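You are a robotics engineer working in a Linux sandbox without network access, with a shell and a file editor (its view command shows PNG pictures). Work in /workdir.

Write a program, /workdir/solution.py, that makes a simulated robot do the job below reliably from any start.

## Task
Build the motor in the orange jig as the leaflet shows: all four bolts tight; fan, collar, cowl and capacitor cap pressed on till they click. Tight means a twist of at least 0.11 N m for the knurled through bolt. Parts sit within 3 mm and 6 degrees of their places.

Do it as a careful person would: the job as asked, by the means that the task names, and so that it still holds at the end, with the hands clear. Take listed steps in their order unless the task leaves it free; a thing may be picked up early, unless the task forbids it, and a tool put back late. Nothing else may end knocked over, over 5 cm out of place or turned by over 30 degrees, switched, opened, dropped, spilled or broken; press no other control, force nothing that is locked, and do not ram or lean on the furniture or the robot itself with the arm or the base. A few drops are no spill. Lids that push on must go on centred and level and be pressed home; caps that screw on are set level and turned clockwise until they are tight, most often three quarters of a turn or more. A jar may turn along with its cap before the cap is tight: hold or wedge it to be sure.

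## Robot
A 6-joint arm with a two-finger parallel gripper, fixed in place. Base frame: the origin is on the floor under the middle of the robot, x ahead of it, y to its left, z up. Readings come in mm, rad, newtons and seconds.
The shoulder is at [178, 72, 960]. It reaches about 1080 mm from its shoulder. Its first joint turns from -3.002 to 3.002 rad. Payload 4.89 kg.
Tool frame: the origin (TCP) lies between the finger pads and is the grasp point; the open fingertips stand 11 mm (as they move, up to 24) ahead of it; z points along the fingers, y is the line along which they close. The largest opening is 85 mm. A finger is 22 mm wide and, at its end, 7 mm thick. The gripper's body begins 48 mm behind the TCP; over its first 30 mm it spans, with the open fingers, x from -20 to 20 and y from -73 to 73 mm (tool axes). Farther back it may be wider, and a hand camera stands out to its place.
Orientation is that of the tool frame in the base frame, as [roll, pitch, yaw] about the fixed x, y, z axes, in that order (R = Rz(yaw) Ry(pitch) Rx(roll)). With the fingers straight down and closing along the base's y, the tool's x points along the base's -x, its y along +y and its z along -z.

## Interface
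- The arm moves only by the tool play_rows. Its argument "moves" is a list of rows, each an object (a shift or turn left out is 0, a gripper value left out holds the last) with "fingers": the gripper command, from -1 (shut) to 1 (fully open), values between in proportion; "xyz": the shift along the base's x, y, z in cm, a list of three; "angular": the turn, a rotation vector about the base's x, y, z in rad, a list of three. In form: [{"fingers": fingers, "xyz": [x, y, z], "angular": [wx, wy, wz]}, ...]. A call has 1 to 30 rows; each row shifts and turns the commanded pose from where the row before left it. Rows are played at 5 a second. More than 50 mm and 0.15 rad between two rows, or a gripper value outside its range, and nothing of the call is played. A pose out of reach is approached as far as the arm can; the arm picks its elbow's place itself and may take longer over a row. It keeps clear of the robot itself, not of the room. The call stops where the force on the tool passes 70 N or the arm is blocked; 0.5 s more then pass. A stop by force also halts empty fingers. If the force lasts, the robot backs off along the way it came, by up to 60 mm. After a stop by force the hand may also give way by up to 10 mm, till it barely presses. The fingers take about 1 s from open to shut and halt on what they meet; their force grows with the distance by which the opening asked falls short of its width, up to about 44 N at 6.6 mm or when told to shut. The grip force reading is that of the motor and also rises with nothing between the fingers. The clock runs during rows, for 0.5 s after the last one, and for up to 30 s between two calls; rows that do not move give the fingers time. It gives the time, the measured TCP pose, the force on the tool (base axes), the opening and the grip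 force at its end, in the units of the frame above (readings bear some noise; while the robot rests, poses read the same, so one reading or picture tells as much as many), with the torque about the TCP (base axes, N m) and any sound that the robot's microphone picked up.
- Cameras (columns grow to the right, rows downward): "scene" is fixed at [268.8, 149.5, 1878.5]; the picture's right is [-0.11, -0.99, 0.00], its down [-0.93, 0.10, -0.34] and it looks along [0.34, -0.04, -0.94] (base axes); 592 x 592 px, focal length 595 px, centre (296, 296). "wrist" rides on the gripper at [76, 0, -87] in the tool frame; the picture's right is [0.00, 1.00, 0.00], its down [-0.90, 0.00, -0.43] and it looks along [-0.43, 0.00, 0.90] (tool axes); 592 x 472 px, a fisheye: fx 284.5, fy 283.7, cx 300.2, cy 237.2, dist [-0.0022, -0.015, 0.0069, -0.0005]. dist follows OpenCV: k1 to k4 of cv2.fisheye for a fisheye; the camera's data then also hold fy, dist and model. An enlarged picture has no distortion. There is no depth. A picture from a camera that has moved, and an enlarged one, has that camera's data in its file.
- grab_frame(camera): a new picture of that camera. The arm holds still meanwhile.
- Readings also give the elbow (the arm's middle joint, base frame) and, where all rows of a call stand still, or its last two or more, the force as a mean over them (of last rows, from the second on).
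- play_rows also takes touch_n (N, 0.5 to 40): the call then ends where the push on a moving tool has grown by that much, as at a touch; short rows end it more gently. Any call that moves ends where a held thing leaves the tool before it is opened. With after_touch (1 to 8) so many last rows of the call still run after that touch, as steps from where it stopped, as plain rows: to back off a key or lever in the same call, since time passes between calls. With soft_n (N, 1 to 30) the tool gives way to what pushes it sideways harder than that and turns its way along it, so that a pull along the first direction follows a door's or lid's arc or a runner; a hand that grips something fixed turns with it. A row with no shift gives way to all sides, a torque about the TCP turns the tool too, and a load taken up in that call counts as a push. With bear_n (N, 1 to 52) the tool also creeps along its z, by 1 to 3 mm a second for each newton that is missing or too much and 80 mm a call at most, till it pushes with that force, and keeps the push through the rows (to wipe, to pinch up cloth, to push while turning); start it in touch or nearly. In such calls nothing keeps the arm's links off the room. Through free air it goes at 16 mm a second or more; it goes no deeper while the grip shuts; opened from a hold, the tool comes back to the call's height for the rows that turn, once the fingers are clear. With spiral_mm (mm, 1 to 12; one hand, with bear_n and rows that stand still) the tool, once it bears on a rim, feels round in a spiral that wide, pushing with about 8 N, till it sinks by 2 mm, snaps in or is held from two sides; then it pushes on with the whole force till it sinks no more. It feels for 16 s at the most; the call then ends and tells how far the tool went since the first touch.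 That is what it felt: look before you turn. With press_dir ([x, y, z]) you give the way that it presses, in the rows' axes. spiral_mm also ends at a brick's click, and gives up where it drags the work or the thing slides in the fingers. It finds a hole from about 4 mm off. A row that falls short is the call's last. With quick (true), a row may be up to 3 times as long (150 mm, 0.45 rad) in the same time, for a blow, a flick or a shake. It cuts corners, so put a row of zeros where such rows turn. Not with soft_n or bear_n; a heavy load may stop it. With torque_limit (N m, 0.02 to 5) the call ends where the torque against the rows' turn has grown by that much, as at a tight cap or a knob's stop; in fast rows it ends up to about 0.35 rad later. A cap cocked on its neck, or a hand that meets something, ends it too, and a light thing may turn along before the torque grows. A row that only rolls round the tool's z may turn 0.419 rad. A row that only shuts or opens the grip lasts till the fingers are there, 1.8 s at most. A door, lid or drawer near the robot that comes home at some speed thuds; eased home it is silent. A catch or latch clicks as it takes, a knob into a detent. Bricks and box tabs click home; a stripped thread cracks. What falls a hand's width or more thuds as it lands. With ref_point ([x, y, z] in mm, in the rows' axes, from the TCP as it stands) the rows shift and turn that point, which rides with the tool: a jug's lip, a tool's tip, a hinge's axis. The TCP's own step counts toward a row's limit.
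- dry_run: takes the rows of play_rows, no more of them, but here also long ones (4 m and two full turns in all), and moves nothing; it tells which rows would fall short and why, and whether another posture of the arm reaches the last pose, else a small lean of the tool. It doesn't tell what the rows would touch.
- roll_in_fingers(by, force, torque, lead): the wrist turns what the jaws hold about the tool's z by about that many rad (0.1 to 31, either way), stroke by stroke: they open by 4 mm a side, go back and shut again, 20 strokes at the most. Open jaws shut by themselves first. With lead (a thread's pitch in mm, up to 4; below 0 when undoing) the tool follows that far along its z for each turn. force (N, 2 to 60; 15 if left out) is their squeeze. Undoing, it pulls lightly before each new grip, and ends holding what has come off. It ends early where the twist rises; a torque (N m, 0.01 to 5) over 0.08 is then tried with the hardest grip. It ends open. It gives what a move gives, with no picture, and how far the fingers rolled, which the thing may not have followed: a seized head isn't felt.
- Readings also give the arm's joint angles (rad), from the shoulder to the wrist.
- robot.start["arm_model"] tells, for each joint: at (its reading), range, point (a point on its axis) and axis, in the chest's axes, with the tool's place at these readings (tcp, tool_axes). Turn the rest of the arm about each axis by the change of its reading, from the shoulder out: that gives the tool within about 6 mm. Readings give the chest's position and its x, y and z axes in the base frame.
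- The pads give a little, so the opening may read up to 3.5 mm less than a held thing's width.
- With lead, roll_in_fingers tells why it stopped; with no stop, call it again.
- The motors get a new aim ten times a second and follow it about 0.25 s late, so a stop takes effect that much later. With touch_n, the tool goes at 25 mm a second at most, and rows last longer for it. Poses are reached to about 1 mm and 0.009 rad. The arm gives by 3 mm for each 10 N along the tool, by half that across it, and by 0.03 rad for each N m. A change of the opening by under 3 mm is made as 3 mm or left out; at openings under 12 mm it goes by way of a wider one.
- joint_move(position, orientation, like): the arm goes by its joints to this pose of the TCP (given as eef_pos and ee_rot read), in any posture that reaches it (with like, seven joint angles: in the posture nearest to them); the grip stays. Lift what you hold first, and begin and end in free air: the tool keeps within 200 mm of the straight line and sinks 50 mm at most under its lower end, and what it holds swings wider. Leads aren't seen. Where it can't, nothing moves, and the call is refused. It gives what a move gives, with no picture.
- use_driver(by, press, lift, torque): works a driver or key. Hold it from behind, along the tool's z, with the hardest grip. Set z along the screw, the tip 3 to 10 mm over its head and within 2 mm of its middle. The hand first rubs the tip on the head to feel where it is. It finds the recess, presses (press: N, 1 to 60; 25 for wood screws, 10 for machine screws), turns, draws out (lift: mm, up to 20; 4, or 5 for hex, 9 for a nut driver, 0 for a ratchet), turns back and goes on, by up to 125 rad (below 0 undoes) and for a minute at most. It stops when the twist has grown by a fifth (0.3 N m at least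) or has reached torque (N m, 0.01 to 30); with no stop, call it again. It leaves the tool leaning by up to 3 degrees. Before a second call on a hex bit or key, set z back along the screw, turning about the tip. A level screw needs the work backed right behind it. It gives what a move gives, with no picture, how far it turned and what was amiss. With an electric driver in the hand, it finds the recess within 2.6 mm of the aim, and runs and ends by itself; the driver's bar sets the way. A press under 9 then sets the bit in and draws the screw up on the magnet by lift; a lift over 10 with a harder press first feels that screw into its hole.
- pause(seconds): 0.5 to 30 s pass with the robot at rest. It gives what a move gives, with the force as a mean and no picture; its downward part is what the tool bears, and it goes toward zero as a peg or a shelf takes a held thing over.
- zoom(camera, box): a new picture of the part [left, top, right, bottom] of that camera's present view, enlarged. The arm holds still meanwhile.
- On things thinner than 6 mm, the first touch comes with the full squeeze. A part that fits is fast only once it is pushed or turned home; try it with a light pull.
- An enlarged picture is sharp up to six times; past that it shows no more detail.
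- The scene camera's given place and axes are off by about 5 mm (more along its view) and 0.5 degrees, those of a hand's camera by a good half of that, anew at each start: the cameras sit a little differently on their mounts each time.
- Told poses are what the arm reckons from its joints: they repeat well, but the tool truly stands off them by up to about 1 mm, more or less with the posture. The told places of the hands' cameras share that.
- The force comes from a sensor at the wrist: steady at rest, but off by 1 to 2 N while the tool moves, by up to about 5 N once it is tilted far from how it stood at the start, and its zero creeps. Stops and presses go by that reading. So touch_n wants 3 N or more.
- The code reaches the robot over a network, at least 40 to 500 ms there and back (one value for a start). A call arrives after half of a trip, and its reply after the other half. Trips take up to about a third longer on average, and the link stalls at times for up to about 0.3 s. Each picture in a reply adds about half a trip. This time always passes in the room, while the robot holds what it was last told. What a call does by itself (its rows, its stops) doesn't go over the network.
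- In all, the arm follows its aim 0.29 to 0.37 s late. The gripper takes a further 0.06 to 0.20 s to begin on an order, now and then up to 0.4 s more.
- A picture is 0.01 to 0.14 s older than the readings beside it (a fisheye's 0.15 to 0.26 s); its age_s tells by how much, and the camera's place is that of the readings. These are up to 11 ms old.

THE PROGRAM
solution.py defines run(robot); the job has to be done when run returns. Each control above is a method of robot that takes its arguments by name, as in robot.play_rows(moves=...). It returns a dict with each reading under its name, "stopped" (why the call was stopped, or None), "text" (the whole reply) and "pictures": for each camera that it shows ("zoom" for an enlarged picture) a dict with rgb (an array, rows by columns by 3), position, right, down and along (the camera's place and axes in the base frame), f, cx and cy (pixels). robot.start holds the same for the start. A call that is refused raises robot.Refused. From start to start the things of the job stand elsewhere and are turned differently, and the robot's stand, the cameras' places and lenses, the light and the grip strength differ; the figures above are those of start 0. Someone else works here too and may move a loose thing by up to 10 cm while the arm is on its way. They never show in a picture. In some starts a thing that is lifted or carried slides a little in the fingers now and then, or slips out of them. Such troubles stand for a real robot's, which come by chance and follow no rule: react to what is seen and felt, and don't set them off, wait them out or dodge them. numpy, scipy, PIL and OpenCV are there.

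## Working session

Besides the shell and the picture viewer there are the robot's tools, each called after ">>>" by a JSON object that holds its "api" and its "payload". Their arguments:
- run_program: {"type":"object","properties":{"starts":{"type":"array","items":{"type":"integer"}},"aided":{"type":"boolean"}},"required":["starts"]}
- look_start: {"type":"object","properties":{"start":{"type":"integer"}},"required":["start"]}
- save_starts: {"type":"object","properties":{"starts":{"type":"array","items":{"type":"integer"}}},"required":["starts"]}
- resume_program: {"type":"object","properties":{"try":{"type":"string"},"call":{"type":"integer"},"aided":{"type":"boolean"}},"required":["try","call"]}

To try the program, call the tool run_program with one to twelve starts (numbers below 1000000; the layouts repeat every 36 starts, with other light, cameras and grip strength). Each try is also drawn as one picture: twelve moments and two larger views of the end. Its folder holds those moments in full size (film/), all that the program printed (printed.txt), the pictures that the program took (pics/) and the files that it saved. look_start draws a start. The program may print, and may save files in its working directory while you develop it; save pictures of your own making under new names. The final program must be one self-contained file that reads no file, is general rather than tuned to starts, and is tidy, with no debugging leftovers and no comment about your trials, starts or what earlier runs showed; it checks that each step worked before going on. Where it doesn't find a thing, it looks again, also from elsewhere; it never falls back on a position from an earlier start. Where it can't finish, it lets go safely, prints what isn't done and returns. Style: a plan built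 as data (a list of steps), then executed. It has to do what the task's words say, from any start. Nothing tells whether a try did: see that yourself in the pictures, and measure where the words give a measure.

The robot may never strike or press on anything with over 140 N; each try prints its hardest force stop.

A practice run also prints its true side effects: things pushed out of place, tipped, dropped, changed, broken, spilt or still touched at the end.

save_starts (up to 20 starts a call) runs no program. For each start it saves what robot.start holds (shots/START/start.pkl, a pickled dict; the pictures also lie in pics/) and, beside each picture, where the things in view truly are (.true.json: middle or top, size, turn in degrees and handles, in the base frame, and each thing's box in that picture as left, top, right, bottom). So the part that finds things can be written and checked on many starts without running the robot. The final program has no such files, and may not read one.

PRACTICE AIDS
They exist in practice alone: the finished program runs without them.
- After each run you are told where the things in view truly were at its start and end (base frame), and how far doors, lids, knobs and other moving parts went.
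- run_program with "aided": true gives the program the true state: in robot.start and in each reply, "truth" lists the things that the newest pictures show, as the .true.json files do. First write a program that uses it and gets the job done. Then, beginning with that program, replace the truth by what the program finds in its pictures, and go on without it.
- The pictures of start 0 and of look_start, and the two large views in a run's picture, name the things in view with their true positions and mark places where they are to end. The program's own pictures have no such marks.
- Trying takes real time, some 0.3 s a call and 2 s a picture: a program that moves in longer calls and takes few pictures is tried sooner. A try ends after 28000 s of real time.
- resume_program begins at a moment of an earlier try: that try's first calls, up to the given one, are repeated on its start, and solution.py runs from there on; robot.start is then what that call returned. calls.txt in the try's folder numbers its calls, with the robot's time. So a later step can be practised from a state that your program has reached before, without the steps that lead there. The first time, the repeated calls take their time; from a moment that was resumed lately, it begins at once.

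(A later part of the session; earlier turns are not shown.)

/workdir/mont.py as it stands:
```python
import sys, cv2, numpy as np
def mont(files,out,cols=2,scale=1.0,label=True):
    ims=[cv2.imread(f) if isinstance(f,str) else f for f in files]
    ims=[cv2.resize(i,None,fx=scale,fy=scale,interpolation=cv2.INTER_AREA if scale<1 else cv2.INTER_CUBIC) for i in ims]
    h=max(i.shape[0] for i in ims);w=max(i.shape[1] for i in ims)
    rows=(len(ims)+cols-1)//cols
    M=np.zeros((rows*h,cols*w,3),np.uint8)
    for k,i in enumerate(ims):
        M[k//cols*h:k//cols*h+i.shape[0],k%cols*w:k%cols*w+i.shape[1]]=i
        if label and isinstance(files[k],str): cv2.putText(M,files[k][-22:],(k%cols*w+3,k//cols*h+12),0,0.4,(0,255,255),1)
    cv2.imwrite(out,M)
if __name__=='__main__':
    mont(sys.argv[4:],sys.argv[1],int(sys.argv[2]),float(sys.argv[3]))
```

```bash
cd /workdir && cat src/g_hands.py src/h_scout.py
```

```text
from f_eye import *  # dev

# ---------------------------------------------------------------- handling

# Where a part is tried when it does not go in at once: steps ahead and aside.
FEELERS = [(0, 0), (0, 0), (1, 0), (-1, 0), (0, 1), (0, -1), (2, 0), (-2, 0), (1, 1), (-1, -1), (1, -1), (-1, 1)]
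# The pitches and offsets of grasps, the handiest first.
END_STYLES = [(0, 0), (0.25, 0), (-0.25, 0), (0, 4.5), (0, -4.5), (0.5, 0), (-0.5, 0), (0.25, 4), (-0.25, -4),
              (0.75, 0), (-0.75, 0)]
SIDE_STYLES = [(0.785, 0), (0.6, 0), (0.95, 0), (1.2, 0), (1.5, 0), (-1.2, 0), (-0.95, 0), (-0.7, 0)]
TURNS = np.arange(24) * np.pi / 12


def alike(shape, at):
    """The poses in which the shape looks as it does in this one."""
    return [at @ upright([0, 0, 0], yaw) for yaw in (np.arange(0, 6.28, shape.period) if shape.period else TURNS)]


class Hands:
    """Takes, carries and sets down the things on the bench."""

    def __init__(self, arm, eye, bench):
        self.arm, self.eye, self.bench = arm, eye, bench
        self.held = self.grasp = self.in_hand = self.home = self.gripped = None

    # -- moving

    def within_reach(self, tool):
        inward = -unit((tool[:3, 3] - self.arm.shoulder) * [1, 1, 0])
        return next((near for near in (shifted(tool, d * inward) for d in range(0, 300, 4)) if self.arm.reaches(near)), tool)

    def lowest(self, way, balls, gap):
        """For each pose of the way, the least height of the tool that leaves this gap."""
        swept, others = carried(balls, way), self.bench.others(self.held)
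        low = gap - self.bench.headroom(swept)
        high = low + 384

        def free(lift):
            return self.bench.room(swept + lift[:, None, None] * [0, 0, 1, 0], others, gap) >= gap

        high = np.where(free(low), low, high)
        for _ in range(6):
            middle = (low + high) / 2
            clear = free(middle)
            low, high = np.where(clear, low, middle), np.where(clear, middle, high)
        return high + [step[2, 3] for step in way]

    def travel(self, goal, opening=None):
        """Goes to the goal clear of everything. A part is carried low, and round things rather than over them."""
        arm = self.arm
        balls = hand_balls(max(arm.opening, opening or 0), tip_ahead(min(arm.opening, opening or FULL_OPENING)))
        across = (goal[:3, 3] - arm.place) * [1, 1, 0]
        swing = np.linalg.norm(turn_vector(goal[:3, :3] @ arm.tool[:3, :3].T))
        straight = arm.way(goal, int(max(np.linalg.norm(across) / 18, 6 * swing, 2)))
        if self.held is None:
            height = max(self.lowest(straight, balls, 20).max(), arm.place[2], goal[2, 3])
            route = [self.within_reach(shifted(step, (height - step[2, 3]) * UP)) for step in straight]
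        else:
            hull = apply(self.in_hand, self.held.shape.hull())
            balls = np.vstack([balls, np.c_[hull, np.zeros(len(hull))]])
            bulges = np.linalg.norm(across) * np.array([0, 0.15, -0.15, 0.3, -0.3, 0.5, -0.5])
            route = min((self.carry_route(straight, balls, bulge * unit(np.cross(UP, across))) for bulge in bulges),
                        key=lambda option: option[0])[1]
        arm.follow([route[:1], route[1:], [goal]], step=25 if self.held else 45, opening=opening)

    def carry_route(self, straight, balls, bulge):
        """The way, bent sideways by the bulge and following the heights of the things below: (cost, poses)."""
        way = [shifted(step, np.sin(s) * bulge) for step, s in zip(straight, np.linspace(0, np.pi, len(straight)))]
        least = self.lowest(way, balls, 14)
        apart = np.abs(np.subtract.outer(*[np.arange(len(way))] * 2))
        heights = (least - 45 * np.maximum(apart - 1, 0)).max(1)
        way = [shifted(step, (height - step[2, 3]) * UP) for step, height in zip(way, heights)]
        route = [self.within_reach(step) for step in way]
        places = np.array([step[:3, 3] for step in route])
        astray = np.linalg.norm(places - [step[:3, 3] for step in way], axis=1) + 50 * ~self.bench.spans(places, 50)
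        lengths = np.linalg.norm(np.gradient(places[:, :2], axis=0), axis=1)
        return (lengths * (self.bench.headroom(carried(balls, route)) + 20 + 10 * astray)).sum(), route

    def rise(self, by):
        self.arm.follow([[self.within_reach(shifted(self.arm.tool, by * UP))]], step=15)

    # -- looking

    def look_at(self, thing, margin):
        reach = max(thing.shape.radius, thing.shape.height / 2)
        return self.eye.look(thing.middle, reach + margin, self.bench.screens(thing, self.held))

    def locate(self, thing, span, propped=FLAT):
        """Measures afresh where a resting thing is; tells whether it was found within the span."""
        view, guesses = self.look_at(thing, span + 6), [thing.at]
        if propped:
            sight = unit(view.eye - thing.middle)
            guesses = [shifted(thing.at, nearer * sight) for nearer in range(-2, 14, 2)]
        at, share = best_fit([view], thing.shape, search([view], thing.shape, guesses, span, keep=3), propped)
        self.seen("locate", view, thing, at, share)  # dev
        thing.astray = share < (0.35 if thing.kind == "rotor" else 0.47)
        if not thing.astray:
            thing.at = at
        return not thing.astray

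    def check_hold(self):
        """Measures afresh how the part sits in the fingers, in which it may have slid."""
        thing, tool, shape = self.held, self.arm.tool, self.held.shape
        if abs(self.arm.opening - self.gripped) > 2.5:
            raise Trouble(f"the {thing.kind} has slipped in the fingers")
        thing.at = tool @ self.in_hand
        view, axes = self.look_at(thing, 12), tool[:3, :3]
        at, share = fit([view], shape, thing.at, (0.3, 1, 0.15, 0.003, 0.001, 0.01), axes, (6, 3, 2))
        if share < 0.85:
            pads = apply(tool, [0, 0, tip_ahead(self.gripped) - 5])
            guesses = [nudged(thing.at, np.array([0, 0, 0, 0, tilt, 0]), pads, axes) for tilt in np.arange(-6, 7) * 0.04]
            for guess in search([view], shape, guesses, (7, 9), axes[:, [0, 2]].T, keep=4):
                slid, better = fit([view], shape, guess, (3, 1, 3, 0.01, 0.05, 0.03), axes)
                self.seen("hold-loose", view, thing, slid, better)  # dev
                if better > share + 0.1:
                    at, share = slid, better - 0.1
        self.seen("hold", view, thing, at, share)  # dev
        if share < 0.25:
            raise Trouble(f"the {thing.kind} is not seen in the fingers")
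        thing.at, self.in_hand = at, inverse(tool) @ at

    # -- choosing a grasp

    def grasps(self, thing, pitch, aside):
        if thing.lying:
            return [Grasp(azimuth, pitch, *grip) for grip in SIDE_GRIPS[thing.kind] for azimuth in TURNS]
        width, height = END_GRIPS[thing.kind]
        height = max(height, self.bench.table + HEADROOM + 0.1 - thing.at[2, 3])
        return [Grasp(azimuth, pitch, width, height, aside=aside) for azimuth in (TURNS[::12] if thing.kind == "stator" else TURNS)]

    def merit(self, grasp, at, others):
        """How good the grasp is with the part at this pose; below zero if it won't do."""
        tool = at @ grasp.hand
        if tilt_of(tool) > 1.2 or not self.arm.reaches(shifted(tool, 15 * UP)):
            return -1.0
        balls = carried(grasp.balls, [backed(tool, back) for back in (0, 15, 40, 80)])
        gap = self.bench.room(balls, others, 6).min()
        if gap < 0.7 or self.bench.headroom(balls).min() < HEADROOM:
            return -1.0
        return gap + 9 - 3 * tilt_of(tool) - 0.2 * abs(grasp.aside) - 0.6 * abs(self.arm.roll(tool))

    def choose_grasp(self, thing, seats, release, others=None, suits=lambda grasp: True):
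        """The best grasp that has room both where the part is and `release` over one of the seats, with that seat."""
        others, best = self.bench.others(thing) if others is None else others, (0, None, None)
        for style in SIDE_STYLES if thing.lying else END_STYLES:
            options = [(self.merit(grasp, thing.at, others), grasp) for grasp in self.grasps(thing, *style) if suits(grasp)]
            for here, grasp in sorted(options, key=lambda option: -option[0])[:5 if thing.shape.period else 2]:
                if here > 0:
                    there = [self.merit(grasp, shifted(seat, release * UP), others) for seat in seats]
                    worth = here + max(there) - (4 if thing.lying and grasp.width < 10 else 0)
                    if max(there) > 0 and worth > best[0]:
                        best = worth, grasp, seats[np.argmax(there)]
            if best[0] > 24:
                break
        return best[1:]

    # -- taking and putting

    def standoff(self, thing, grasp):
        """How far back along its axis the tool is clear of the part."""
        tool = thing.at @ grasp.hand
        top = apply(thing.at, thing.shape.hull())[:, 2].max()
        return (top - carried(grasp.balls, [tool])[0, :, 2].min() + 8) / -tool[2, 2]

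    def straddle(self, thing, grasp):
        """Brings the open fingers down on both sides of the part."""
        arm, back = self.arm, min(self.standoff(thing, grasp), 70)
        self.travel(self.within_reach(backed(thing.at @ grasp.hand, back + 45)), grasp.opening)
        if not self.locate(thing, 10):
            raise Trouble(f"the {thing.kind} is not where it was")
        arm.move(self.within_reach(backed(thing.at @ grasp.hand, back)), step=25)
        if not self.locate(thing, 3):
            raise Trouble(f"the {thing.kind} is not where it was")
        tool = thing.at @ grasp.hand
        snug = grasp.opening - grasp.width < 3
        for aside in (0, 0.6, -0.6, 0, 1.2, -1.2) if snug else (0, 0):
            start = shifted(backed(tool, back), aside * tool[:3, 1])
            arm.trim(start, 0.35 if snug else 0.7)
            touched = arm.feel((tool[2, 3] - arm.place[2]) / tool[2, 2] * tool[:3, 2], 7, 5)
            if not touched or arm.place[2] < tool[2, 3] + 2:
                return
            arm.move(start, step=10)
        thing.astray = True
        raise Trouble(f"the fingers met something beside the {thing.kind}")

    def take(self, thing, grasp):
        arm = self.arm
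        self.straddle(thing, grasp)
        if thing.middle[2] < self.bench.table + 3:
            arm.feel(-4 * UP, 3, 1)
        arm.set_opening(0)
        if abs(arm.opening - grasp.width + 1) > 3:
            arm.set_opening(grasp.opening)
            thing.astray = True
            raise Trouble(f"the fingers missed the {thing.kind}")
        self.held, self.grasp, self.home, self.gripped = thing, grasp, thing.at, arm.opening
        self.in_hand = inverse(arm.tool) @ thing.at
        self.rise(thing.socket + 14)
        self.check_hold()

    def over(self, seat, height):
        """The tool pose that holds the part this high over its seat."""
        return shifted(seat, height * UP) @ inverse(self.in_hand)

    def above(self, seat):
        """How high the held part is over its seat."""
        return (self.arm.tool @ self.in_hand)[2, 3] - seat[2, 3]

    def lower(self, seat, entry, release, reach=1.5):
        """Carries the part over its seat and lowers it to `release` or less, feeling for the way in below `entry`."""
        arm = self.arm
        self.travel(self.over(seat, entry + 14))
        ahead, aside = level(heading_of(arm.tool)), level(heading_of(arm.tool) + QUARTER)
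        self.check_hold()
        for x, y in FEELERS:
            start = shifted(self.over(seat, entry + 6), reach * (x * ahead + y * aside))
            arm.move(start, step=12)
            arm.trim(start)
            arm.feel(-(entry + 8.5) * UP, 8 if self.grasp.width > 39 else 6, 3)
            self.note("lowered", self.above(seat), arm.force)  # dev
            if self.above(seat) > release:
                self.check_hold()
            if self.above(seat) <= release:
                return
            arm.shift((entry + 6 - self.above(seat)) * UP, 10)
        raise Trouble(f"the {self.held.kind} does not go in")

    def let_go(self, seat):
        thing, self.held = self.held, None
        self.arm.set_opening(self.grasp.opening)
        thing.at = seat
        self.arm.follow([[self.within_reach(backed(self.arm.tool, min(self.standoff(thing, self.grasp), 70) + 25))]], step=15)

    def withdraw(self):
        """After a trouble: puts back what is still held, and lifts the hand clear."""
        arm, thing = self.arm, self.held
        if thing:
            arm.rest(1.0)
            thing.at, thing.astray = arm.tool @ self.in_hand, True
            if arm.opening > max(self.gripped - 6, 4):
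                self.rise(20)
                self.lower(self.home, thing.socket + 30, max(thing.socket - 15, 0) or 45)
                self.let_go(self.home)
            else:
                self.held = None
                arm.set_opening(self.grasp.opening)
        self.rise(max(self.bench.table + 200 - arm.place[2], 30))
from g_hands import *  # dev

# ---------------------------------------------------------------- looking for things

SOUGHT = ["rack", "rear shield", "front shield", "stator", "cowl", "fan", "capacitor", "rotor", "bearing", "bearing",
          "washer", "sleeve", "cap", "collar"]
STATIONS = [(150, -135), (150, 135), (150, 400), (-90, 400), (-90, 135), (-90, -135), (-90, -400), (150, -400)]
# Each further round of looking comes from another side and asks less of a match.
ROUNDS = [(0.0, 0.66), (0.9, 0.58), (-0.9, 0.5), (2.2, 0.47)]
# Heading, slant and tilt of the views of the jig from which the camera's mount is measured.
MOUNT_VIEWS = [(0, 0.3, 0), (1.5, 0.3, 0), (-1.5, 0.3, 0), (0, 0.75, 0.45), (0, -0.15, -0.45), (0, -0.05, 0), (1, 0.7, 0.4)]
REST_HEIGHT, BOLT_SOCKET, ROTOR_SOCKET, RACK_FLOOR = 14.0, 36.0, 48.0, 4.0


def find_jig(arm, eye):
    """The jig's rough pose, with x away from the robot."""
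    start, scene = arm.tool, arm.robot.start["pictures"]["scene"]
    levels = (start[2, 3] - 450, start[2, 3] - 100)
    for swing in (0, 0.7, -0.7, 1.4, -1.4):
        if swing:
            arm.move(shifted(upright([0, 0, 0], swing) @ start, 100 * UP))
            scene = arm.robot.grab_frame(camera="scene")["pictures"]["scene"]
        at, share = jig_in(View(scene, told_pose(scene)), levels)
        if share < 0.7:
            at, share = jig_in(eye.look(apply(arm.tool @ eye.mount, [0, 0, 300]), 600), levels)
        if share > 0.6:
            bearing = np.arctan2(*(at[:3, 3] - arm.shoulder)[1::-1])
            return upright(at[:3, 3], bearing + wrap(yaw_of(at) - bearing, QUARTER))
    raise Trouble("the jig is not to be seen")


class Scout:
    """Finds out where the things on the bench are."""

    def __init__(self, hands):
        self.hands, self.arm, self.eye, self.bench = hands, hands.arm, hands.eye, hands.bench

    def go_and_see(self, point, height, heading):
        """Moves the camera this high over the table, to where it sees the point as steeply as the arm allows."""
        point = np.array([point[0], point[1], self.bench.table])
        outward = np.arctan2(*(point - self.arm.shoulder)[1::-1])
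        tools = [self.eye.viewpoint(point, height, outward + share * wrap(heading - outward), slant, tilt)
                 for slant, tilt in ((0.2, 0), (0.35, 0), (0.45, 0.15), (0.6, 0.3), (0.75, 0.45), (0.9, 0.6))
                 for share in (1, 0.5)]
        balls = hand_balls(FULL_OPENING, tip_ahead(FULL_OPENING))
        free = [tool for tool in tools if self.arm.reaches(tool) and self.hands.lowest([tool], balls, 20)[0] <= tool[2, 3]]
        if free or height > 450:
            self.hands.travel(free[0] if free else self.hands.within_reach(tools[-1]), FULL_OPENING)
        else:
            self.go_and_see(point, height + 60, heading)

    def measure_jig(self):
        """Finds the jig exactly, and with it the table's height and the true mount of the camera."""
        bench, jig = self.bench, self.bench.one("jig")
        self.go_and_see(jig.middle, 390, yaw_of(jig.at))
        at, share = jig_in(self.eye.look(jig.middle, 160), (bench.table - 70, bench.table + 70))
        if share < 0.4:
            raise Trouble("the jig is not where it seemed to be")
        at = upright(at[:3, 3], yaw_of(jig.at) + wrap(yaw_of(at) - yaw_of(jig.at), QUARTER))
        middle, views = apply(at, [0, 0, 20]), []
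        for heading, slant, tilt in MOUNT_VIEWS:
            tool = self.eye.viewpoint(middle, 260 * np.cos(slant), yaw_of(at) + heading, slant, tilt)
            self.hands.travel(self.hands.within_reach(tool))
            views.append(self.eye.look(middle, 100))
        fix, at, share = calibrate(views, jig.shape, at)
        self.hands.note("calibrated", fix[:3, 3], at[:3, 3], share)  # dev
        if share < 0.6:
            raise Trouble("the views of the jig do not agree")
        self.eye.mount = self.eye.mount @ fix
        jig.at, bench.frame, bench.table = at, at, at[2, 3]

    def candidates(self, view, kind):
        """Free places that look like such a thing in this picture, likeliest first: (place, lying)."""
        shape, bench, found = SHAPES[kind], self.bench, []
        postures = [(0.0, False)] * (kind not in ("rotor", "bolt")) + [(0.0, True)] * bool(shape.toppled)
        for foot, lying in postures + [(REST_HEIGHT, False)] * (kind == "washer"):
            colours = shape.toppled[3] if lying else shape.colours
            size = max(outer for _, _, outer, _ in colours)
            spots = view.spots(colours, bench.table + foot, np.clip(size / 18, 1, 3), 25)
            free = [(score, place) for score, place in spots if score > 0.3 and bench.spans(place)
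                    and view.shows(place[None] + colours[0][0] * UP, 12)[0]
                    and bench.room(np.r_[place + colours[0][0] * UP, 1][None], bench.things, 1) > 0]
            for _, place in free[:2 if lying and kind != "bolt" else 4]:
                at, share = examine(view, shape, place, lying)
                found.append((share, at))
        return [at for share, at in sorted(found, key=lambda item: -item[0])[:3] if share > 0.33]

    def scan(self, point, height, heading, sought, sure):
        """Looks round the point for the sought things, and moves those it recognises to the bench."""
        bench = self.bench
        self.go_and_see(point, height, heading)
        wide = self.eye.look(np.array([point[0], point[1], bench.table]), 0.72 * height)
        for thing in list(sought):
            wide.screens, best = wide.screens[:1] + bench.screens(), (sure, None)
            for thing.at in self.candidates(wide, thing.kind):
                close = self.hands.look_at(thing, 30 if thing.kind == "washer" else 10)
                guesses = search([close], thing.shape, [thing.at], 3)
                at, share = best_fit([close], thing.shape, guesses, thing.kind == "rotor")
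                self.hands.seen("scan", close, thing, at, share)  # dev
                share += 0.2 * thing.lying
                if share > best[0] and close.edges_of(thing.shape, at)[2] > 0.55:
                    best = share, at, close
                if best[0] > 0.8:
                    break
            if best[1] is not None:
                sought.remove(thing)
                self.enter(thing, *best[1:])
        return wide

    def enter(self, thing, at, view):
        """Puts a thing that was found on the bench, with what belongs to it."""
        bench = self.bench
        thing.at, thing.astray, thing.socket, thing.loose = at, False, 0.0, thing.kind != "rack"
        bench.things.append(thing)
        if thing.kind == "rack":
            for slot in RACK_SLOTS:
                bench.add("bolt", at @ pose([*slot, RACK_FLOOR]), True, BOLT_SOCKET)
        if thing.kind == "washer" and at[2, 3] > bench.table + REST_HEIGHT / 2:
            bench.things = bench.others(*bench.all("rest"))
            view.screens = view.screens[:1] + bench.screens()
            rest, share = examine(view, SHAPES["rest"], at[:3, 3] - REST_HEIGHT * UP, False)
            self.hands.seen("rest", view, Thing("rest", rest), rest, share)  # dev
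            bench.add("rest", rest, False)

    def sweep(self, sought):
        """Goes over the whole table until the sought things and the leaflet are found."""
        bench, views = self.bench, []
        for turned, sure in ROUNDS:
            for station in STATIONS:
                if not sought and bench.all("leaflet"):
                    return
                views.append(self.scan(apply(bench.frame, [*station, 0]), 390, yaw_of(bench.frame) + turned, sought, sure))
                if len(views) > 1 and not bench.all("leaflet"):
                    leaflet = leaflet_in(views[-2:], bench.frame)
                    if leaflet is not None:
                        bench.add("leaflet", leaflet, False)
        if sought:
            raise Trouble("not to be seen: " + ", ".join(thing.kind for thing in sought))

    def survey(self):
        self.bench.things = self.bench.all("jig")
        self.sweep([Thing(kind, None) for kind in SOUGHT])
        self.size_up(self.bench.one("rotor"))

    def size_up(self, thing):
        """Measures a lying thing from several sides, since it may rest on others."""
        views, bearing = [], np.arctan2(*(thing.middle - self.arm.shoulder)[1::-1])
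        for turned in (0.0, 1.1, -1.1):
            self.go_and_see(thing.middle + 35 * level(bearing + turned + np.pi), 230, bearing + turned)
            views.append(self.hands.look_at(thing, 20))
        at, share = prop_up(views, thing.shape, thing.at)
        along, radius, slope, _ = thing.shape.toppled
        place = apply(at, [0, 0, along])
        if place[2] < self.bench.table + radius + 2 and abs(at[2, 2] - slope) < 0.03:
            flat = on_its_side(thing.shape, np.r_[place[:2], self.bench.table], np.arctan2(at[1, 2], at[0, 2]))
            at, share = best_fit(views, thing.shape, [flat], FLAT)
        for view in views: self.hands.seen("size", view, thing, at, share)  # dev
        thing.at = at

    def find_again(self, thing, seat=None):
        """Looks for a part that is astray: on its seat, round where it was last known, then everywhere."""
        bench, last = self.bench, thing.at
        bearing = np.arctan2(*(thing.middle - self.arm.shoulder)[1::-1])
        for expected in (seat, self.hands.home if thing.socket else None):
            if expected is not None and np.linalg.norm((expected - last)[:2, 3]) < 25:
                thing.at = expected
                self.go_and_see(thing.middle, thing.middle[2] - bench.table + 260, bearing)
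                if self.hands.locate(thing, 4, PROPPED):
                    return
        bench.things.remove(thing)
        sought = [thing]
        try:
            for turned, sure in ROUNDS[:3]:
                if sought:
                    self.scan(apply(last, [0, 0, thing.shape.height / 2]), 330, bearing + turned, sought, sure)
            self.sweep(sought)
        finally:
            if sought:
                thing.at = last
                bench.things.append(thing)
        if thing.lying:
            self.size_up(thing)
```

```bash
cd /workdir && cat src/i_job.py devrun.py devsol.py show.sh dev.py
```

```text
from h_scout import *  # dev

# ---------------------------------------------------------------- the plan


@dataclass
class Step:
    """action: the method of Job that does it. A part's seat lies at `offset`, turned by `yaw`, in the frame of the
    step named by `on`. It can first meet something `entry` over its seat, and may be let go `release` over it."""
    action: str
    name: str
    kind: str = ""
    on: str = ""
    offset: tuple = (0, 0, 0)
    entry: float = 0.0
    release: float = 2.0
    yaw: float = 0.0


PLAN = [
    Step("measure", "jig"),
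    Step("survey", "parts"),
    Step("clear", "room in the jig"),
    Step("place", "front shield", "front shield", "jig", (0, 0, 34), entry=7),
    Step("place", "front bearing", "bearing", "front shield", (0, 0, 13), entry=5, release=3.5),
    Step("place", "stator", "stator", "front shield", (0, 0, 8), entry=8, yaw=-QUARTER),
    Step("stand", "rotor upright in the rack", "rotor"),
    Step("place", "rotor", "rotor", "front shield", (0, 0, -27), entry=56, release=20),
    Step("place", "sleeve", "sleeve", "rotor", (0, 0, 88), entry=70, release=14),
    Step("place", "rear bearing", "bearing", "rotor", (0, 0, 107), entry=51, release=6),
    Step("place", "washer", "washer", "rotor", (0, 0, 116), entry=42, release=6),
    Step("place", "rear shield", "rear shield", "stator", (0, 0, 68), entry=55),
    *(Step("place", f"bolt {k + 1}", "bolt", "rear shield", (*hole, -69.2), entry=78, release=20)
      for k, hole in enumerate(BOLT_HOLES)),
    *(Step("tighten", f"bolt {k} tight", on=f"bolt {k}") for k in (1, 3, 2, 4)),
    Step("press", "fan", "fan", "rear shield", (0, 0, 23), entry=32, release=10),
    Step("press", "collar", "collar", "fan", (0, 0, 21.8), entry=11, release=6),
    Step("press", "cowl", "cowl", "rear shield", (0, 0, 3.2), entry=52, release=6),
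    Step("place", "capacitor", "capacitor", "stator", (*CUP, 4), entry=30, release=10),
    Step("press", "capacitor cap", "cap", "capacitor", (0, 0, 44), entry=11, release=8),
    Step("leave", "hands clear"),
]
TRIES = 7
BOLT_TRAVEL, BOLT_TWIST, BOLT_PITCH = 3.1, 0.18, 0.8


class Job:
    """Carries out the steps of the plan; each can be tried again after a trouble."""

    def __init__(self, robot):
        self.arm = Arm(robot)
        self.eye = Eye(self.arm)
        self.bench = self.hands = self.scout = self.seat = None
        self.parts = {}

    def do(self, step):
        """Tries the step until it has worked; returns whether it did."""
        self.seat = None
        for attempt in range(TRIES):
            try:
                if attempt:
                    self.recover(step)
                getattr(self, step.action)(step)
                return True
            except (Trouble, self.arm.robot.Refused) as trouble:
                print(f"{step.name}: {trouble}")
        return False

    def recover(self, step):
        if self.hands:
            self.hands.withdraw()
            for thing in [thing for thing in self.bench.things if thing.astray]:
                self.scout.find_again(thing, self.seat if thing is self.parts.get(step.name) else None)

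    def give_up(self):
        """Puts down what is held and lifts the hand clear, as far as that can be done."""
        for _ in range(3 if self.hands else 0):
            try:
                return self.hands.withdraw()
            except (Trouble, self.arm.robot.Refused) as trouble:
                print(f"letting go: {trouble}")

    # -- getting ready

    def measure(self, step):
        self.bench = Bench(find_jig(self.arm, self.eye))
        self.hands = Hands(self.arm, self.eye, self.bench)
        self.scout = Scout(self.hands)
        self.scout.measure_jig()
        self.parts[step.name] = self.bench.one("jig")

    def survey(self, step):
        self.scout.survey()

    def clear(self, step):
        """The rotor may lie where the motor is to stand."""
        rotor = self.bench.one("rotor")
        if np.abs(apply(inverse(self.bench.frame) @ rotor.at, rotor.shape.hull())[:, :2]).max(1).min() < 75:
            self.stand(step)

    def stand(self, step):
        """Stands the rotor in the rack's hole, long end up, where it can be taken from above."""
        hands, rotor, rack = self.hands, self.bench.one("rotor"), self.bench.one("rack")
        if not rotor.lying:
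            return
        self.scout.go_and_see(rack.at[:3, 3], 230, yaw_of(self.bench.frame))
        hands.locate(rack, 4)
        rack.astray, self.parts[step.name] = False, rotor
        seats = alike(rotor.shape, rack.at @ pose([0, 0, RACK_FLOOR]))
        self.bring(rotor, seats, ROTOR_SOCKET, 25, lambda grasp: grasp.width > 40 and 0 < grasp.pitch < 1, reach=3)
        hands.let_go(self.seat)
        if not hands.locate(rotor, 3):
            raise Trouble("the rotor does not stand in the rack")
        rotor.socket = ROTOR_SOCKET

    # -- moving parts

    def open_places(self, thing):
        """Poses on free parts of the table, from which the part is easy to take."""
        bench, spots = self.bench, apply(self.bench.frame, grid((180, 450), 30))
        spots = spots[bench.spans(spots, 85) & (np.abs(np.linalg.norm((spots - self.arm.shoulder)[:, :2], axis=1) - 600) < 170)]
        room = bench.room(np.c_[spots, np.zeros(len(spots))][:, None], bench.others(thing), 130)
        spots = spots[np.argsort(np.linalg.norm(spots - thing.middle, axis=1) - 6 * room)[:3]]
        if thing.kind in ("rotor", "bolt"):
            outward = [np.arctan2(*(spot - self.arm.shoulder)[1::-1]) for spot in spots]
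            return [on_its_side(thing.shape, spot, bearing + turned)
                    for spot, bearing in zip(spots, outward) for turned in TURNS[3:22]]
        return [upright(spot, yaw) for spot in spots for yaw in TURNS]

    def set_aside(self, thing):
        """Moves a part to an open place; returns whether there was a way to take it."""
        grasp, place = self.hands.choose_grasp(thing, self.open_places(thing), 1.0)
        if grasp:
            self.hands.take(thing, grasp)
            self.hands.lower(place, 0.0, 6.0)
            self.hands.let_go(place)
            thing.socket = 0.0
            if not self.hands.locate(thing, 10):
                raise Trouble(f"the {thing.kind} did not stay where it was put")
        return bool(grasp)

    def bring(self, thing, seats, entry, release, suits=lambda grasp: True, reach=1.5):
        """Takes the part and lowers it onto one of the seats; first moves it, or what hems it in, if need be."""
        hands, bench = self.hands, self.bench
        neighbours = [other for other in bench.others(thing) if other.loose and not other.socket
                      and np.linalg.norm(other.middle - thing.middle) < 170]
        movable = [thing] * (not thing.socket) + sorted(neighbours, key=lambda other: np.linalg.norm(other.middle - thing.middle))
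        while True:
            grasp, seat = hands.choose_grasp(thing, seats, release, suits=suits)
            if grasp:
                break
            moved = next((other for other in movable if self.set_aside(other)), None)
            if moved is None:
                raise Trouble(f"there is no room to take the {thing.kind}")
            movable.remove(moved)
        self.seat = seat
        hands.note("grasp", thing.kind, grasp.pitch, grasp.aside, grasp.width)  # dev
        hands.take(thing, grasp)
        hands.lower(seat, entry, release, reach)

    # -- assembling

    def part_and_seats(self, step):
        if step.name not in self.parts:
            free = [thing for thing in self.bench.all(step.kind) if thing.loose]
            self.parts[step.name] = min(free, key=lambda thing: np.linalg.norm(thing.middle - self.bench.frame[:3, 3]))
        thing = self.parts[step.name]
        return thing, alike(thing.shape, self.parts[step.on].at @ upright(step.offset, step.yaw))

    @staticmethod
    def sits(thing, seat):
        """Whether the part was last seen on this seat."""
        x, y, z = (thing.at - seat)[:3, 3]
        turned = wrap(yaw_of(thing.at) - yaw_of(seat), thing.shape.period) if thing.shape.period else 0.0
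        return (np.hypot(x, y) < 2.2 and abs(z) < (3.5 if thing.kind == "rotor" else 1.6)
                and lean_of(thing.at) < 0.07 and abs(turned) < 0.07)

    def accept(self, thing, seat):
        """Checks that the part sits on its seat, and notes where exactly."""
        if not self.sits(thing, seat):
            self.hands.note("askew", (thing.at - seat)[:3, 3], lean_of(thing.at))  # dev
            raise Trouble(f"the {thing.kind} does not sit right")
        yaw = yaw_of(seat) + (wrap(yaw_of(thing.at) - yaw_of(seat), thing.shape.period) if thing.shape.period else 0.0)
        thing.at, thing.loose = upright(np.r_[thing.middle[:2], seat[2, 3]], yaw), False

    def place(self, step):
        thing, seats = self.part_and_seats(step)
        if thing.kind == "rotor":
            self.stand(step)
        if not self.sits(thing, seats[0]):
            self.bring(thing, seats, step.entry, step.release)
            self.hands.let_go(self.seat)
            thing.socket = step.entry
            self.hands.locate(thing, 3, PROPPED)
            if thing.astray:
                raise Trouble(f"the {thing.kind} is not on its seat")
        self.accept(thing, seats[0])

    def tighten(self, step):
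        """Rolls the bolt's head between the fingers until the twist is reached with the head down on the shield."""
        arm, hands, bolt = self.arm, self.hands, self.parts[step.on]
        tight = self.parts["rear shield"].at[2, 3] + 8 - 80.3
        grasp = Grasp(0.0, 0.0, 14.8, 87)
        for _ in range(4):
            bolt.at = upright(bolt.at[:3, 3], np.arctan2(*(bolt.middle - arm.shoulder)[1::-1]))
            hands.straddle(bolt, grasp)
            reply = arm.note(arm.robot.roll_in_fingers(by=31, force=15, torque=BOLT_TWIST, lead=BOLT_PITCH))
            hands.rise(40)
            seen = hands.locate(bolt, 2, PROPPED)
            hands.note("rolled", reply["fingers rolled"], reply["stopped"], bolt.at[2, 3] - tight)  # dev
            bolt.astray = False
            if seen and "torque asked" in (reply["stopped"] or "") and bolt.at[2, 3] < tight + 1.2:
                return
        raise Trouble("the bolt does not come tight")

    def press(self, step):
        arm, hands = self.arm, self.hands
        thing, seats = self.part_and_seats(step)
        self.bring(thing, seats, step.entry, 30)
        clicks = arm.clicks
        for k in range(3):
            arm.feel(-10 * UP, 14, 1)
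            hands.note("PRESS", hands.above(self.seat), arm.reply["text"])  # dev
            if arm.clicks > clicks:
                break
        hands.check_hold()
        hands.note("PRESSED", hands.above(self.seat))  # dev
        hands.let_go(shifted(self.seat, hands.above(self.seat) * UP))
        hands.locate(thing, 3, PROPPED)
        hands.note("FINAL", (thing.at - self.seat)[:3, 3])  # dev
        thing.at, thing.loose, thing.astray = upright(thing.at[:3, 3], yaw_of(thing.at)), False, False

    def leave(self, step):
        self.hands.rise(80)


def run(robot):
    job = Job(robot)
    for done, step in enumerate(PLAN):
        print_step(job, step)  # dev
        if not job.do(step):
            job.give_up()
            print("Not done: " + ", ".join(step.name for step in PLAN[done:]))
            return
    print("The motor is built.")
"""dev harness: counts calls, keeps overlays, logs"""
import os,pickle,time,sys,builtins,traceback
from dev import *
import i_job
def log(*a):
    with open('log.txt','a') as f: builtins.print(*[np.round(x,2) if isinstance(x,(float,np.floating)) else x for x in a],file=f)
class Counted:
    def __init__(self,robot,n=0): self.r=robot; self.n=n; self.start=robot.start
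    def __getattr__(self,name):
        f=getattr(self.r,name)
        if not callable(f) or isinstance(f,type): return f
        def call(**k):
            self.n+=1; out=f(**k)
            if name not in('zoom','grab_frame'):
                odd={a:b for a,b in out.items() if a not in ('pictures','text','truth','clock','eef_pos','ee_rot','wrist_torque','grasp_force','joint angles','elbow','chest position','chest axes','stopped','wrist_force','width','mean force') and 'allow' not in a}
                log('      #%d %.0fs %s %s'%(self.n,out['clock'],name[:5],{a:b for a,b in k.items() if a!='moves'} or ''),np.round(out['eef_pos'],1),'F',out['wrist_force'],'w',out['width'],odd or '',(out['stopped'] or '')[:70])
            return out
        return call
def seen(self,what,view,thing,at,share):
    n=self.arm.robot.n
    log(f'   #{n} {what} {thing.kind}: moved',at[:3,3]-thing.at[:3,3],np.degrees(turn_vector(at[:3,:3]@thing.at[:3,:3].T)).round(1),'share %.2f'%share,'at',(at[:3,3]-self.bench.table*UP).round(1))
    if what!='hold-loose': cv2.imwrite(f'o_{n:03d}_{what}_{thing.kind.replace(" ","_")}_{id(view)%97}.jpg',draw(view,thing.shape,at),[1,88])
    if what in('hold','locate','size') or share<.7 and what=='scan':
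        os.makedirs('v',exist_ok=True)
        pickle.dump((cv2.imencode('.png',view.rgb)[1],view.f,view.centre,view.camera,view.screens,thing.kind,thing.at,at,self.arm.tool),open(f'v/{n:03d}_{what}.pkl','wb'))
def loadview(path):
    png,f,c,cam,scr,kind,at0,at,tool=pickle.load(open(path,'rb'))
    return View(dict(rgb=cv2.imdecode(png,1),f=f,cx=c[0]+.5,cy=c[1]+.5),cam,scr),kind,at0,at,tool
Hands.seen=seen
Hands.note=lambda self,*a: log('  ',*a)
T0=time.time()
def print_step(job,step):
    log(f'== {step.name} at call {job.arm.robot.n}, clock {job.arm.reply["clock"]}, real {time.time()-T0:.0f}, cpu {time.process_time():.0f}')
    r=job.arm.robot; job.arm.robot=None
    os.makedirs('j',exist_ok=True); pickle.dump((job,r.n),open(f'j/{step.name.replace(" ","_")}.pkl','wb')); job.arm.robot=r
i_job.print_step=print_step
def both(*a): log('!!',*a); builtins.print(*a)
i_job.print=both
def run(robot): i_job.run(Counted(robot))
import sys; sys.path.insert(0,'/workdir')
from devrun import run
#!/bin/bash
# show.sh [pattern] : printed output of the newest run
d=$(ls -d /workdir/runs/* | tail -1); echo $d; cut -c1-170 $d/log.txt | grep -E "${1:-.}"
import sys,pickle,glob,time; sys.path.insert(0,'/workdir/src'); sys.path.insert(0,'/workdir')
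from i_job import *
from mont import mont
np.set_printoptions(suppress=True,precision=2,linewidth=200)
NAMES={'ball bearing':'bearing','red fibre washer':'washer','brass spacer sleeve':'sleeve','black fan collar':'collar','white run capacitor':'capacitor','white cooling fan':'fan','front end shield':'front shield','rear end shield':'rear shield','teal fan cowl':'cowl','motor rotor':'rotor','teal motor stator':'stator','knurled through bolt':'bolt','black capacitor cap':'cap'}
def true_pose(t):
    n=NAMES[t['name']]; y=np.radians(t['yaw']); c=np.array(t['centre'],float)
    if n=='rotor': return None
    T=upright([c[0],c[1],t['foot_top_z'][0]],y)
    return T@pose([-11.5,0,0]) if n=='stator' else T
def draw(view,shape,at,im=None,col=(0,255,0)):
    if im is None: im=view.rgb[:,:,::-1].copy()
    p,a,_=view.edges_of(shape,at)
    for u in view.pixels(p): cv2.circle(im,(int(u[0]*16),int(u[1]*16)),16,col,-1,cv2.LINE_AA,4)
    return im
```

```bash
cd /workdir && grep -n "^==\|^!!" runs/026_start3/log.txt | cut -c1-150; ls runs/026_start3 | head -20; awk '/^== rotor upright/,/^== rotor at/' runs/026_start3/log.txt | grep -v "scan" | cut -c1-170 | head -60
```

```text
1:== jig at call 0, clock 0.0, real 0, cpu 0
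11:== parts at call 16, clock 33.7, real 27, cpu 6
86:== room in the jig at call 103, clock 151.4, real 176, cpu 62
87:== front shield at call 103, clock 151.4, real 176, cpu 62
113:== front bearing at call 118, clock 176.0, real 199, cpu 64
141:== stator at call 135, clock 197.1, real 218, cpu 65
169:== rotor upright in the rack at call 152, clock 222.5, real 243, cpu 66
308:!! rotor upright in the rack: the rotor does not go in
472:!! rotor upright in the rack: the rotor does not go in
522:== rotor at call 347, clock 526.4, real 510, cpu 96
654:!! rotor: the rotor does not go in
679:!! rotor: a part slipped out of the fingers
732:!! rotor: the rotor does not sit right
760:== sleeve at call 475, clock 727.2, real 797, cpu 108
778:== rear bearing at call 490, clock 751.2, real 824, cpu 109
804:== washer at call 505, clock 774.8, real 848, cpu 111
830:== rear shield at call 520, clock 798.9, real 883, cpu 112
857:== bolt 1 at call 536, clock 826.9, real 917, cpu 114
942:== bolt 2 at call 580, clock 884.9, real 1028, cpu 117
1083:!! bolt 2: the bolt does not go in
1244:== bolt 3 at call 736, clock 1100.7, real 1395, cpu 128
1325:== bolt 4 at call 776, clock 1154.4, real 1500, cpu 131
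1460:!! bolt 4: the bolt does not go in
1509:!! bolt 4: a part slipped out of the fingers
1531:!! bolt 4: the bolt is not where it was
1546:!! bolt 4: the bolt is not where it was
1565:!! bolt 4: the bolt is not where it was
1585:!! bolt 4: the bolt is not where it was
1602:!! bolt 4: the bolt is not where it was
1604:!! Not done: bolt 4, bolt 1 tight, bolt 3 tight, bolt 2 tight, bolt 4 tight, fan, collar, cowl, capacitor, capacitor cap, hands clear
calls.txt
film
film.png
j
log.txt
o_019_scan_rack_69.jpg
o_020_scan_front_shield_35.jpg
o_021_scan_stator_37.jpg
o_022_scan_fan_7.jpg
o_023_scan_capacitor_3.jpg
o_024_scan_capacitor_19.jpg
o_025_scan_capacitor_7.jpg
o_026_scan_bearing_32.jpg
o_027_scan_bearing_7.jpg
o_028_scan_bearing_64.jpg
o_029_scan_sleeve_80.jpg
o_030_scan_cap_52.jpg
o_031_scan_collar_21.jpg
o_032_scan_collar_52.jpg
o_033_scan_collar_21.jpg
== rotor upright in the rack at call 152, clock 222.5, real 243, cpu 66
      #153 227s play_  [728.6 456.2 884.7] F [0.0, -0.3, 0.4] w 85.1  
   #154 locate rack: moved [0.43 0.28 0.08] [ 0.  -0.  -0.1] share 0.80 at [709.  437.3   0.3]
   grasp rotor 0.95 0.0 40.6
      #155 233s play_  [605.1 183.8 849.2] F [0.6, -1.9, -0.5] w 50.6  
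   #156 locate rotor: moved [-0.15 -0.25 -0.  ] [-0.  -0.  -0.3] share 0.48 at [730.3 142.5  20.4]
      #157 234s play_  [630.6 176.3 812.5] F [0.5, -1.8, -0.7] w 50.6  
   #158 locate rotor: moved [ 0.4   0.42 -0.  ] [-0.  -0.   0.4] share 0.47 at [730.7 142.9  20.4]
      #159 236s play_  [631.  175.  812.5] F [0.5, -1.2, -0.6] w 50.6  
      #160 239s play_ {'touch_n': 7} [658.6 166.2 771.7] F [0.4, -1.7, -0.7] w 50.6  
      #161 241s play_  [658.6 166.3 771.8] F [0.7, -1.3, -0.7] w 40.3  
      #162 242s play_  [658.1 166.3 785.1] F [0.8, -1.4, -5.3] w 40.3  
   #163 hold-loose rotor: moved [-0.46 -0.62 -1.22] [-0.1 -1.  -0.3] share 0.55 at [729.7 142.3  32.3]
   #163 hold-loose rotor: moved [ 0.09 -0.83 -1.71] [-0.7 -2.6 -0.3] share 0.58 at [730.3 142.1  31.8]
   #163 hold-loose rotor: moved [-0.93 -0.45 -5.62] [ 0.9  2.1 -0.4] share 0.58 at [729.3 142.4  27.9]
   #163 hold-loose rotor: moved [ 0.18 -0.9  -1.6 ] [-0.9 -3.3 -0.4] share 0.57 at [730.4 142.   31.9]
   #163 hold rotor: moved [-0.36 -0.67 -0.19] [ 0.1 -0.  -0.2] share 0.53 at [729.8 142.2  33.4]
      #164 248s play_  [700.8 432.7 883. ] F [0.3, -2.7, -4.5] w 40.3  
   #165 hold-loose rotor: moved [19.67 10.63  1.6 ] [ 4.8 -8.2 -0.1] share 0.38 at [729.4 449.   68.2]
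   #165 hold-loose rotor: moved [13.06  7.19  1.07] [ 3.1 -4.8 -0.2] share 0.49 at [722.8 445.6  67.7]
   #165 hold-loose rotor: moved [19.38 10.47  1.36] [ 5.2 -8.8 -0.1] share 0.41 at [729.1 448.9  68. ]
   #165 hold-loose rotor: moved [10.02  5.54  0.43] [ 1.8 -2.5 -0.2] share 0.55 at [719.8 444.   67.1]
   #165 hold rotor: moved [10.02  5.54  0.43] [ 1.8 -2.5 -0.2] share 0.45 at [719.8 444.   67.1]
      #166 250s play_  [692.3 428.5 874.8] F [0.8, -2.8, -5.0] w 40.3  
      #167 251s play_  [693.7 428.2 874.6] F [0.2, -2.8, -4.7] w 40.3  
      #168 252s play_  [691.6 428.3 874.9] F [1.1, -2.7, -5.1] w 40.3  
      #169 254s play_  [693.5 428.3 875. ] F [0.8, -2.3, -5.1] w 40.3  
      #170 255s play_ {'touch_n': 8} [693.9 428.  868. ] F [0.7, -2.0, -2.9] w 40.3 {'stopped in row 6': "the force on the tool changed by as much as was asked; the comma
   lowered 46.96 [ 0.7 -2.  -2.9]
   #171 hold-loose rotor: moved [6.82 3.66 0.25] [ 3.3 -5.9  0.1] share 0.45 at [717.3 440.8  51.5]
   #171 hold-loose rotor: moved [2.28 1.16 0.34] [ 0.7 -1.1 -0. ] share 0.50 at [712.8 438.3  51.6]
   #171 hold-loose rotor: moved [2.11 1.07 0.63] [ 1.3 -2.3  0.1] share 0.48 at [712.6 438.3  51.8]
   #171 hold-loose rotor: moved [2.01 1.01 0.79] [ 1.5 -2.6  0. ] share 0.48 at [712.5 438.2  52. ]
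   #171 hold rotor: moved [-0.04 -0.1  -0.09] [ 0.1  0.  -0.1] share 0.49 at [710.4 437.1  51.1]
      #172 257s play_  [693.6 428.6 875. ] F [0.5, -2.8, -5.0] w 40.3  
      #173 258s play_  [692.8 428.8 875. ] F [1.0, -3.1, -4.8] w 40.3  
      #174 260s play_ {'touch_n': 8} [693.  428.1 868.2] F [0.6, -2.9, -3.4] w 40.3 {'stopped in row 6': "the force on the tool changed by as much as was asked; the comma
   lowered 46.98 [ 0.6 -2.9 -3.4]
   #175 hold-loose rotor: moved [6.79 3.67 0.14] [ 3.  -5.6  0.2] share 0.45 at [716.3 440.2  51.4]
   #175 hold-loose rotor: moved [0.37 0.24 0.15] [ 0.2 -0.3 -0. ] share 0.57 at [709.9 436.8  51.4]
   #175 hold-loose rotor: moved [1.93 1.01 0.64] [ 1.  -2.   0.1] share 0.56 at [711.4 437.5  51.9]
   #175 hold-loose rotor: moved [2.09 1.09 0.91] [ 1.4 -2.7  0.1] share 0.54 at [711.6 437.6  52.2]
   #175 hold rotor: moved [0.02 0.03 0.05] [ 0.  0. -0.] share 0.57 at [709.5 436.5  51.3]
      #176 261s play_  [692.3 428.  874.7] F [0.5, -2.3, -5.2] w 40.3  
      #177 262s play_  [696.1 430.6 875.4] F [0.5, -2.5, -5.3] w 40.3  
      #178 264s play_  [695.2 429.6 875.2] F [0.5, -3.1, -4.8] w 40.3  
      #179 265s play_ {'touch_n': 8} [695.8 429.9 868.1] F [0.4, -2.8, -2.9] w 40.3 {'stopped in row 5': "the force on the tool changed by as much as was asked; the comma
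   lowered 46.88 [ 0.4 -2.8 -2.9]
   #180 hold-loose rotor: moved [1.4  0.67 0.4 ] [ 0.7 -1.5  0.1] share 0.56 at [713.5 438.9  51.5]
   #180 hold-loose rotor: moved [10.78  5.79  0.57] [ 2.7 -5.2  0.3] share 0.42 at [722.9 444.   51.7]
   #180 hold-loose rotor: moved [1.75 0.85 0.56] [ 1.  -2.1  0.2] share 0.52 at [713.9 439.1  51.7]
   #180 hold-loose rotor: moved [2.33 1.18 0.89] [ 1.4 -2.9  0.2] share 0.53 at [714.4 439.4  52. ]
   #180 hold rotor: moved [ 0.   -0.06 -0.  ] [-0.1 -0.   0. ] share 0.56 at [712.1 438.2  51.1]
      #181 267s play_  [695.3 429.9 875.3] F [0.8, -3.0, -5.2] w 40.3  
      #182 268s play_  [689.8 427.2 875.2] F [0.7, -2.4, -4.8] w 40.3  
      #183 270s play_ {'touch_n': 8} [690.1 426.5 868.1] F [0.5, -2.3, -3.0] w 40.3 {'stopped in row 5': "the force on the tool changed by as much as was asked; the comma
   lowered 47.04 [ 0.5 -2.3 -3. ]
   #184 hold-loose rotor: moved [-0.21  0.01 -0.03] [-0.2  0.4 -0. ] share 0.50 at [706.5 435.6  51.3]
   #184 hold-loose rotor: moved [8.53 4.65 0.52] [ 3.2 -6.   0.2] share 0.46 at [715.3 440.2  51.8]
   #184 hold-loose rotor: moved [2.37 1.33 0.73] [ 1.2 -2.3  0.1] share 0.49 at [709.1 436.9  52. ]
```

```bash
cd /workdir/runs/026_start3 && python3 ../../mont.py /tmp/m.png 3 0.75 o_154_locate* o_158_locate* o_163_hold* o_165_hold* o_171_hold* o_184_hold* && awk '/^== rotor upright/,/^== rotor at/' log.txt | grep -E "lowered|hold rotor|locate|grasp|!!" | cut -c1-130 | awk 'NR>12' | head -70
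```

```text
   lowered 47.04 [ 0.5 -2.3 -3. ]
   #184 hold rotor: moved [-0.15  0.1  -0.05] [ 0.  0. -0.] share 0.58 at [706.6 435.7  51.2]
   lowered 47.02 [ 0.5 -2.  -3. ]
   #188 hold rotor: moved [ 0.04 -0.14 -0.02] [-0. -0.  0.] share 0.47 at [707.1 439.4  51.3]
   lowered 46.9 [ 1.  -2.8 -3.8]
   #193 hold rotor: moved [-0.03 -0.02  0.02] [-0. -0.  0.] share 0.56 at [710.4 435.7  51.2]
   lowered 46.97 [ 0.5 -2.6 -3.2]
   #197 hold rotor: moved [ 0.02 -0.06  0.04] [-0. -0.  0.] share 0.53 at [714.8 440.5  51.3]
   lowered 47.01 [ 0.4 -2.8 -3.4]
   #201 hold rotor: moved [-0.12  0.14  0.01] [ 0.  0. -0.] share 0.56 at [704.1 434.4  51.3]
   lowered 47.03 [ 0.6 -2.8 -3.2]
   #205 hold rotor: moved [ 0.12 -0.24  0.02] [-0.1 -0.1  0.1] share 0.56 at [710.1 441.3  51.3]
   lowered 47.15 [ 0.8 -2.4 -3.5]
   #209 hold rotor: moved [0.02 0.08 0.1 ] [ 0.1  0.  -0.1] share 0.51 at [708.2 433.1  51.5]
   lowered 47.0 [ 1.  -2.3 -2.8]
   #216 hold rotor: moved [-0.07  0.03 -0.06] [ 0.  0. -0.] share 0.54 at [713.2 435.3  51.2]
   lowered 47.13 [ 0.1 -2.3 -3. ]
   #220 hold rotor: moved [ 0.03 -0.09 -0.02] [-0. -0.  0.] share 0.50 at [704.6 439.   51.4]
!! rotor upright in the rack: the rotor does not go in
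   #225 hold rotor: moved [ 0.23 -0.57 10.16] [-1.6 -5.6 -0.2] share 0.47 at [730.8 143.2  74.3]
   lowered -2.42 [ 0.5 -1.2 -4.5]
   #247 locate rack: moved [-0.12 -0.02  0.07] [ 0. -0.  0.] share 0.82 at [708.9 437.3   0.3]
   grasp rotor 0.95 0.0 40.6
   #249 locate rotor: moved [-0.21  0.01 -0.  ] [ 0.   0.  -0.1] share 0.42 at [730.2 143.3  20.4]
   #251 locate rotor: moved [ 0.04  0.07 -0.  ] [ 0.   0.  -0.3] share 0.51 at [730.2 143.4  20.4]
   #256 hold rotor: moved [-0.18 -0.6  -0.1 ] [ 0.1 -0.  -0.1] share 0.54 at [730.3 142.6  33.4]
   #258 hold rotor: moved [16.33  8.72  0.75] [ 4.8 -8.2  0. ] share 0.48 at [724.7 446.1  67.6]
   lowered 45.48 [ 1.  -2.1 -3.7]
   #262 hold rotor: moved [-0.02  0.11  0.06] [ 0.1  0.1 -0.1] share 0.44 at [709.4 438.   49.9]
   lowered 45.43 [ 0.2 -1.8 -3.4]
   #266 hold rotor: moved [-0.12 -0.03 -0.11] [-0. -0.  0.] share 0.42 at [708.6 436.4  49.6]
   lowered 45.45 [ 0.8 -2.  -2.9]
   #270 hold rotor: moved [ 0.07 -0.1   0.03] [-0.1 -0.   0. ] share 0.43 at [712.5 438.7  49.8]
   lowered 45.24 [ 0.7 -2.4 -2.4]
   #274 hold rotor: moved [-5.06 -2.66  1.39] [-2.2  4.1 -0.2] share 0.44 at [701.1 432.7  51. ]
   lowered 47.38 [ 1.1 -1.9 -3.6]
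   #280 hold rotor: moved [ 0.07 -0.1  -0.02] [-0.1 -0.1  0.1] share 0.45 at [708.3 439.9  51.7]
   lowered 47.61 [ 0.9 -2.3 -3.2]
   #284 hold rotor: moved [-0.07  0.02 -0.07] [ 0.  0. -0.] share 0.53 at [709.3 434.5  51.9]
   lowered 47.12 [ 0.6 -2.7 -3.2]
   #288 hold rotor: moved [-0.03 -0.05 -0.03] [-0.1 -0.   0. ] share 0.47 at [714.3 440.4  51.4]
   lowered 47.43 [ 1.1 -2.1 -3.1]
   #292 hold rotor: moved [-0.03  0.09  0.05] [ 0.  0. -0.] share 0.48 at [704.6 434.6  51.8]
   lowered 47.28 [ 0.7 -2.1 -3.6]
   #296 hold rotor: moved [0.02 0.01 0.02] [ 0. -0.  0.] share 0.48 at [710.1 441.7  51.6]
   lowered 47.38 [ 0.6 -2.2 -3. ]
   #300 hold rotor: moved [ 0.04 -0.12 -0.03] [-0.1 -0.   0.1] share 0.43 at [707.8 432.8  51.7]
   lowered 47.4 [ 1.1 -2.1 -3.8]
   #304 hold rotor: moved [ 0.04 -0.04  0.04] [ 0.  0. -0.] share 0.44 at [713.9 435.8  51.8]
   lowered 47.4 [ 1.  -1.9 -2.9]
   #311 hold rotor: moved [ 0.03 -0.17 -0.05] [-0.1 -0.1  0.1] share 0.48 at [704.2 437.9  51.7]
!! rotor upright in the rack: the rotor does not go in
   #316 hold rotor: moved [-0.04 -0.66 12.72] [-2.1 -7.5 -0.3] share 0.54 at [729.8 142.6  77.1]
   lowered -2.43 [ 0.5 -1.5 -3.9]
   #332 locate rack: moved [-0.21 -0.13  0.08] [ 0. -0.  0.] share 0.81 at [708.7 437.1   0.4]
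   grasp rotor 0.95 0.0 40.6
   #334 locate rotor: moved [-0.79  0.13 -0.  ] [ 0.   0.  -0.1] share 0.44 at [729.9 144.1  20.4]
   #336 locate rotor: moved [ 0.33  0.05 -0.  ] [0.  0.  0.1] share 0.46 at [730.3 144.2  20.4]
   #340 hold rotor: moved [-0.23 -0.66 -0.67] [-0.3 -1.8 -0.4] share 0.55 at [730.3 143.5  32.8]
   #342 hold rotor: moved [ 0.11 -0.04  0.  ] [ 0.  0. -0.] share 0.52 at [708.3 437.1  66.3]
   lowered -0.9 [ 4.  -0.7 -1.1]
   #347 locate rotor: moved [-2.92 -1.84 -0.37] [-0. -0. -0.] share 0.38 at [705.8 435.3   4. ]
```

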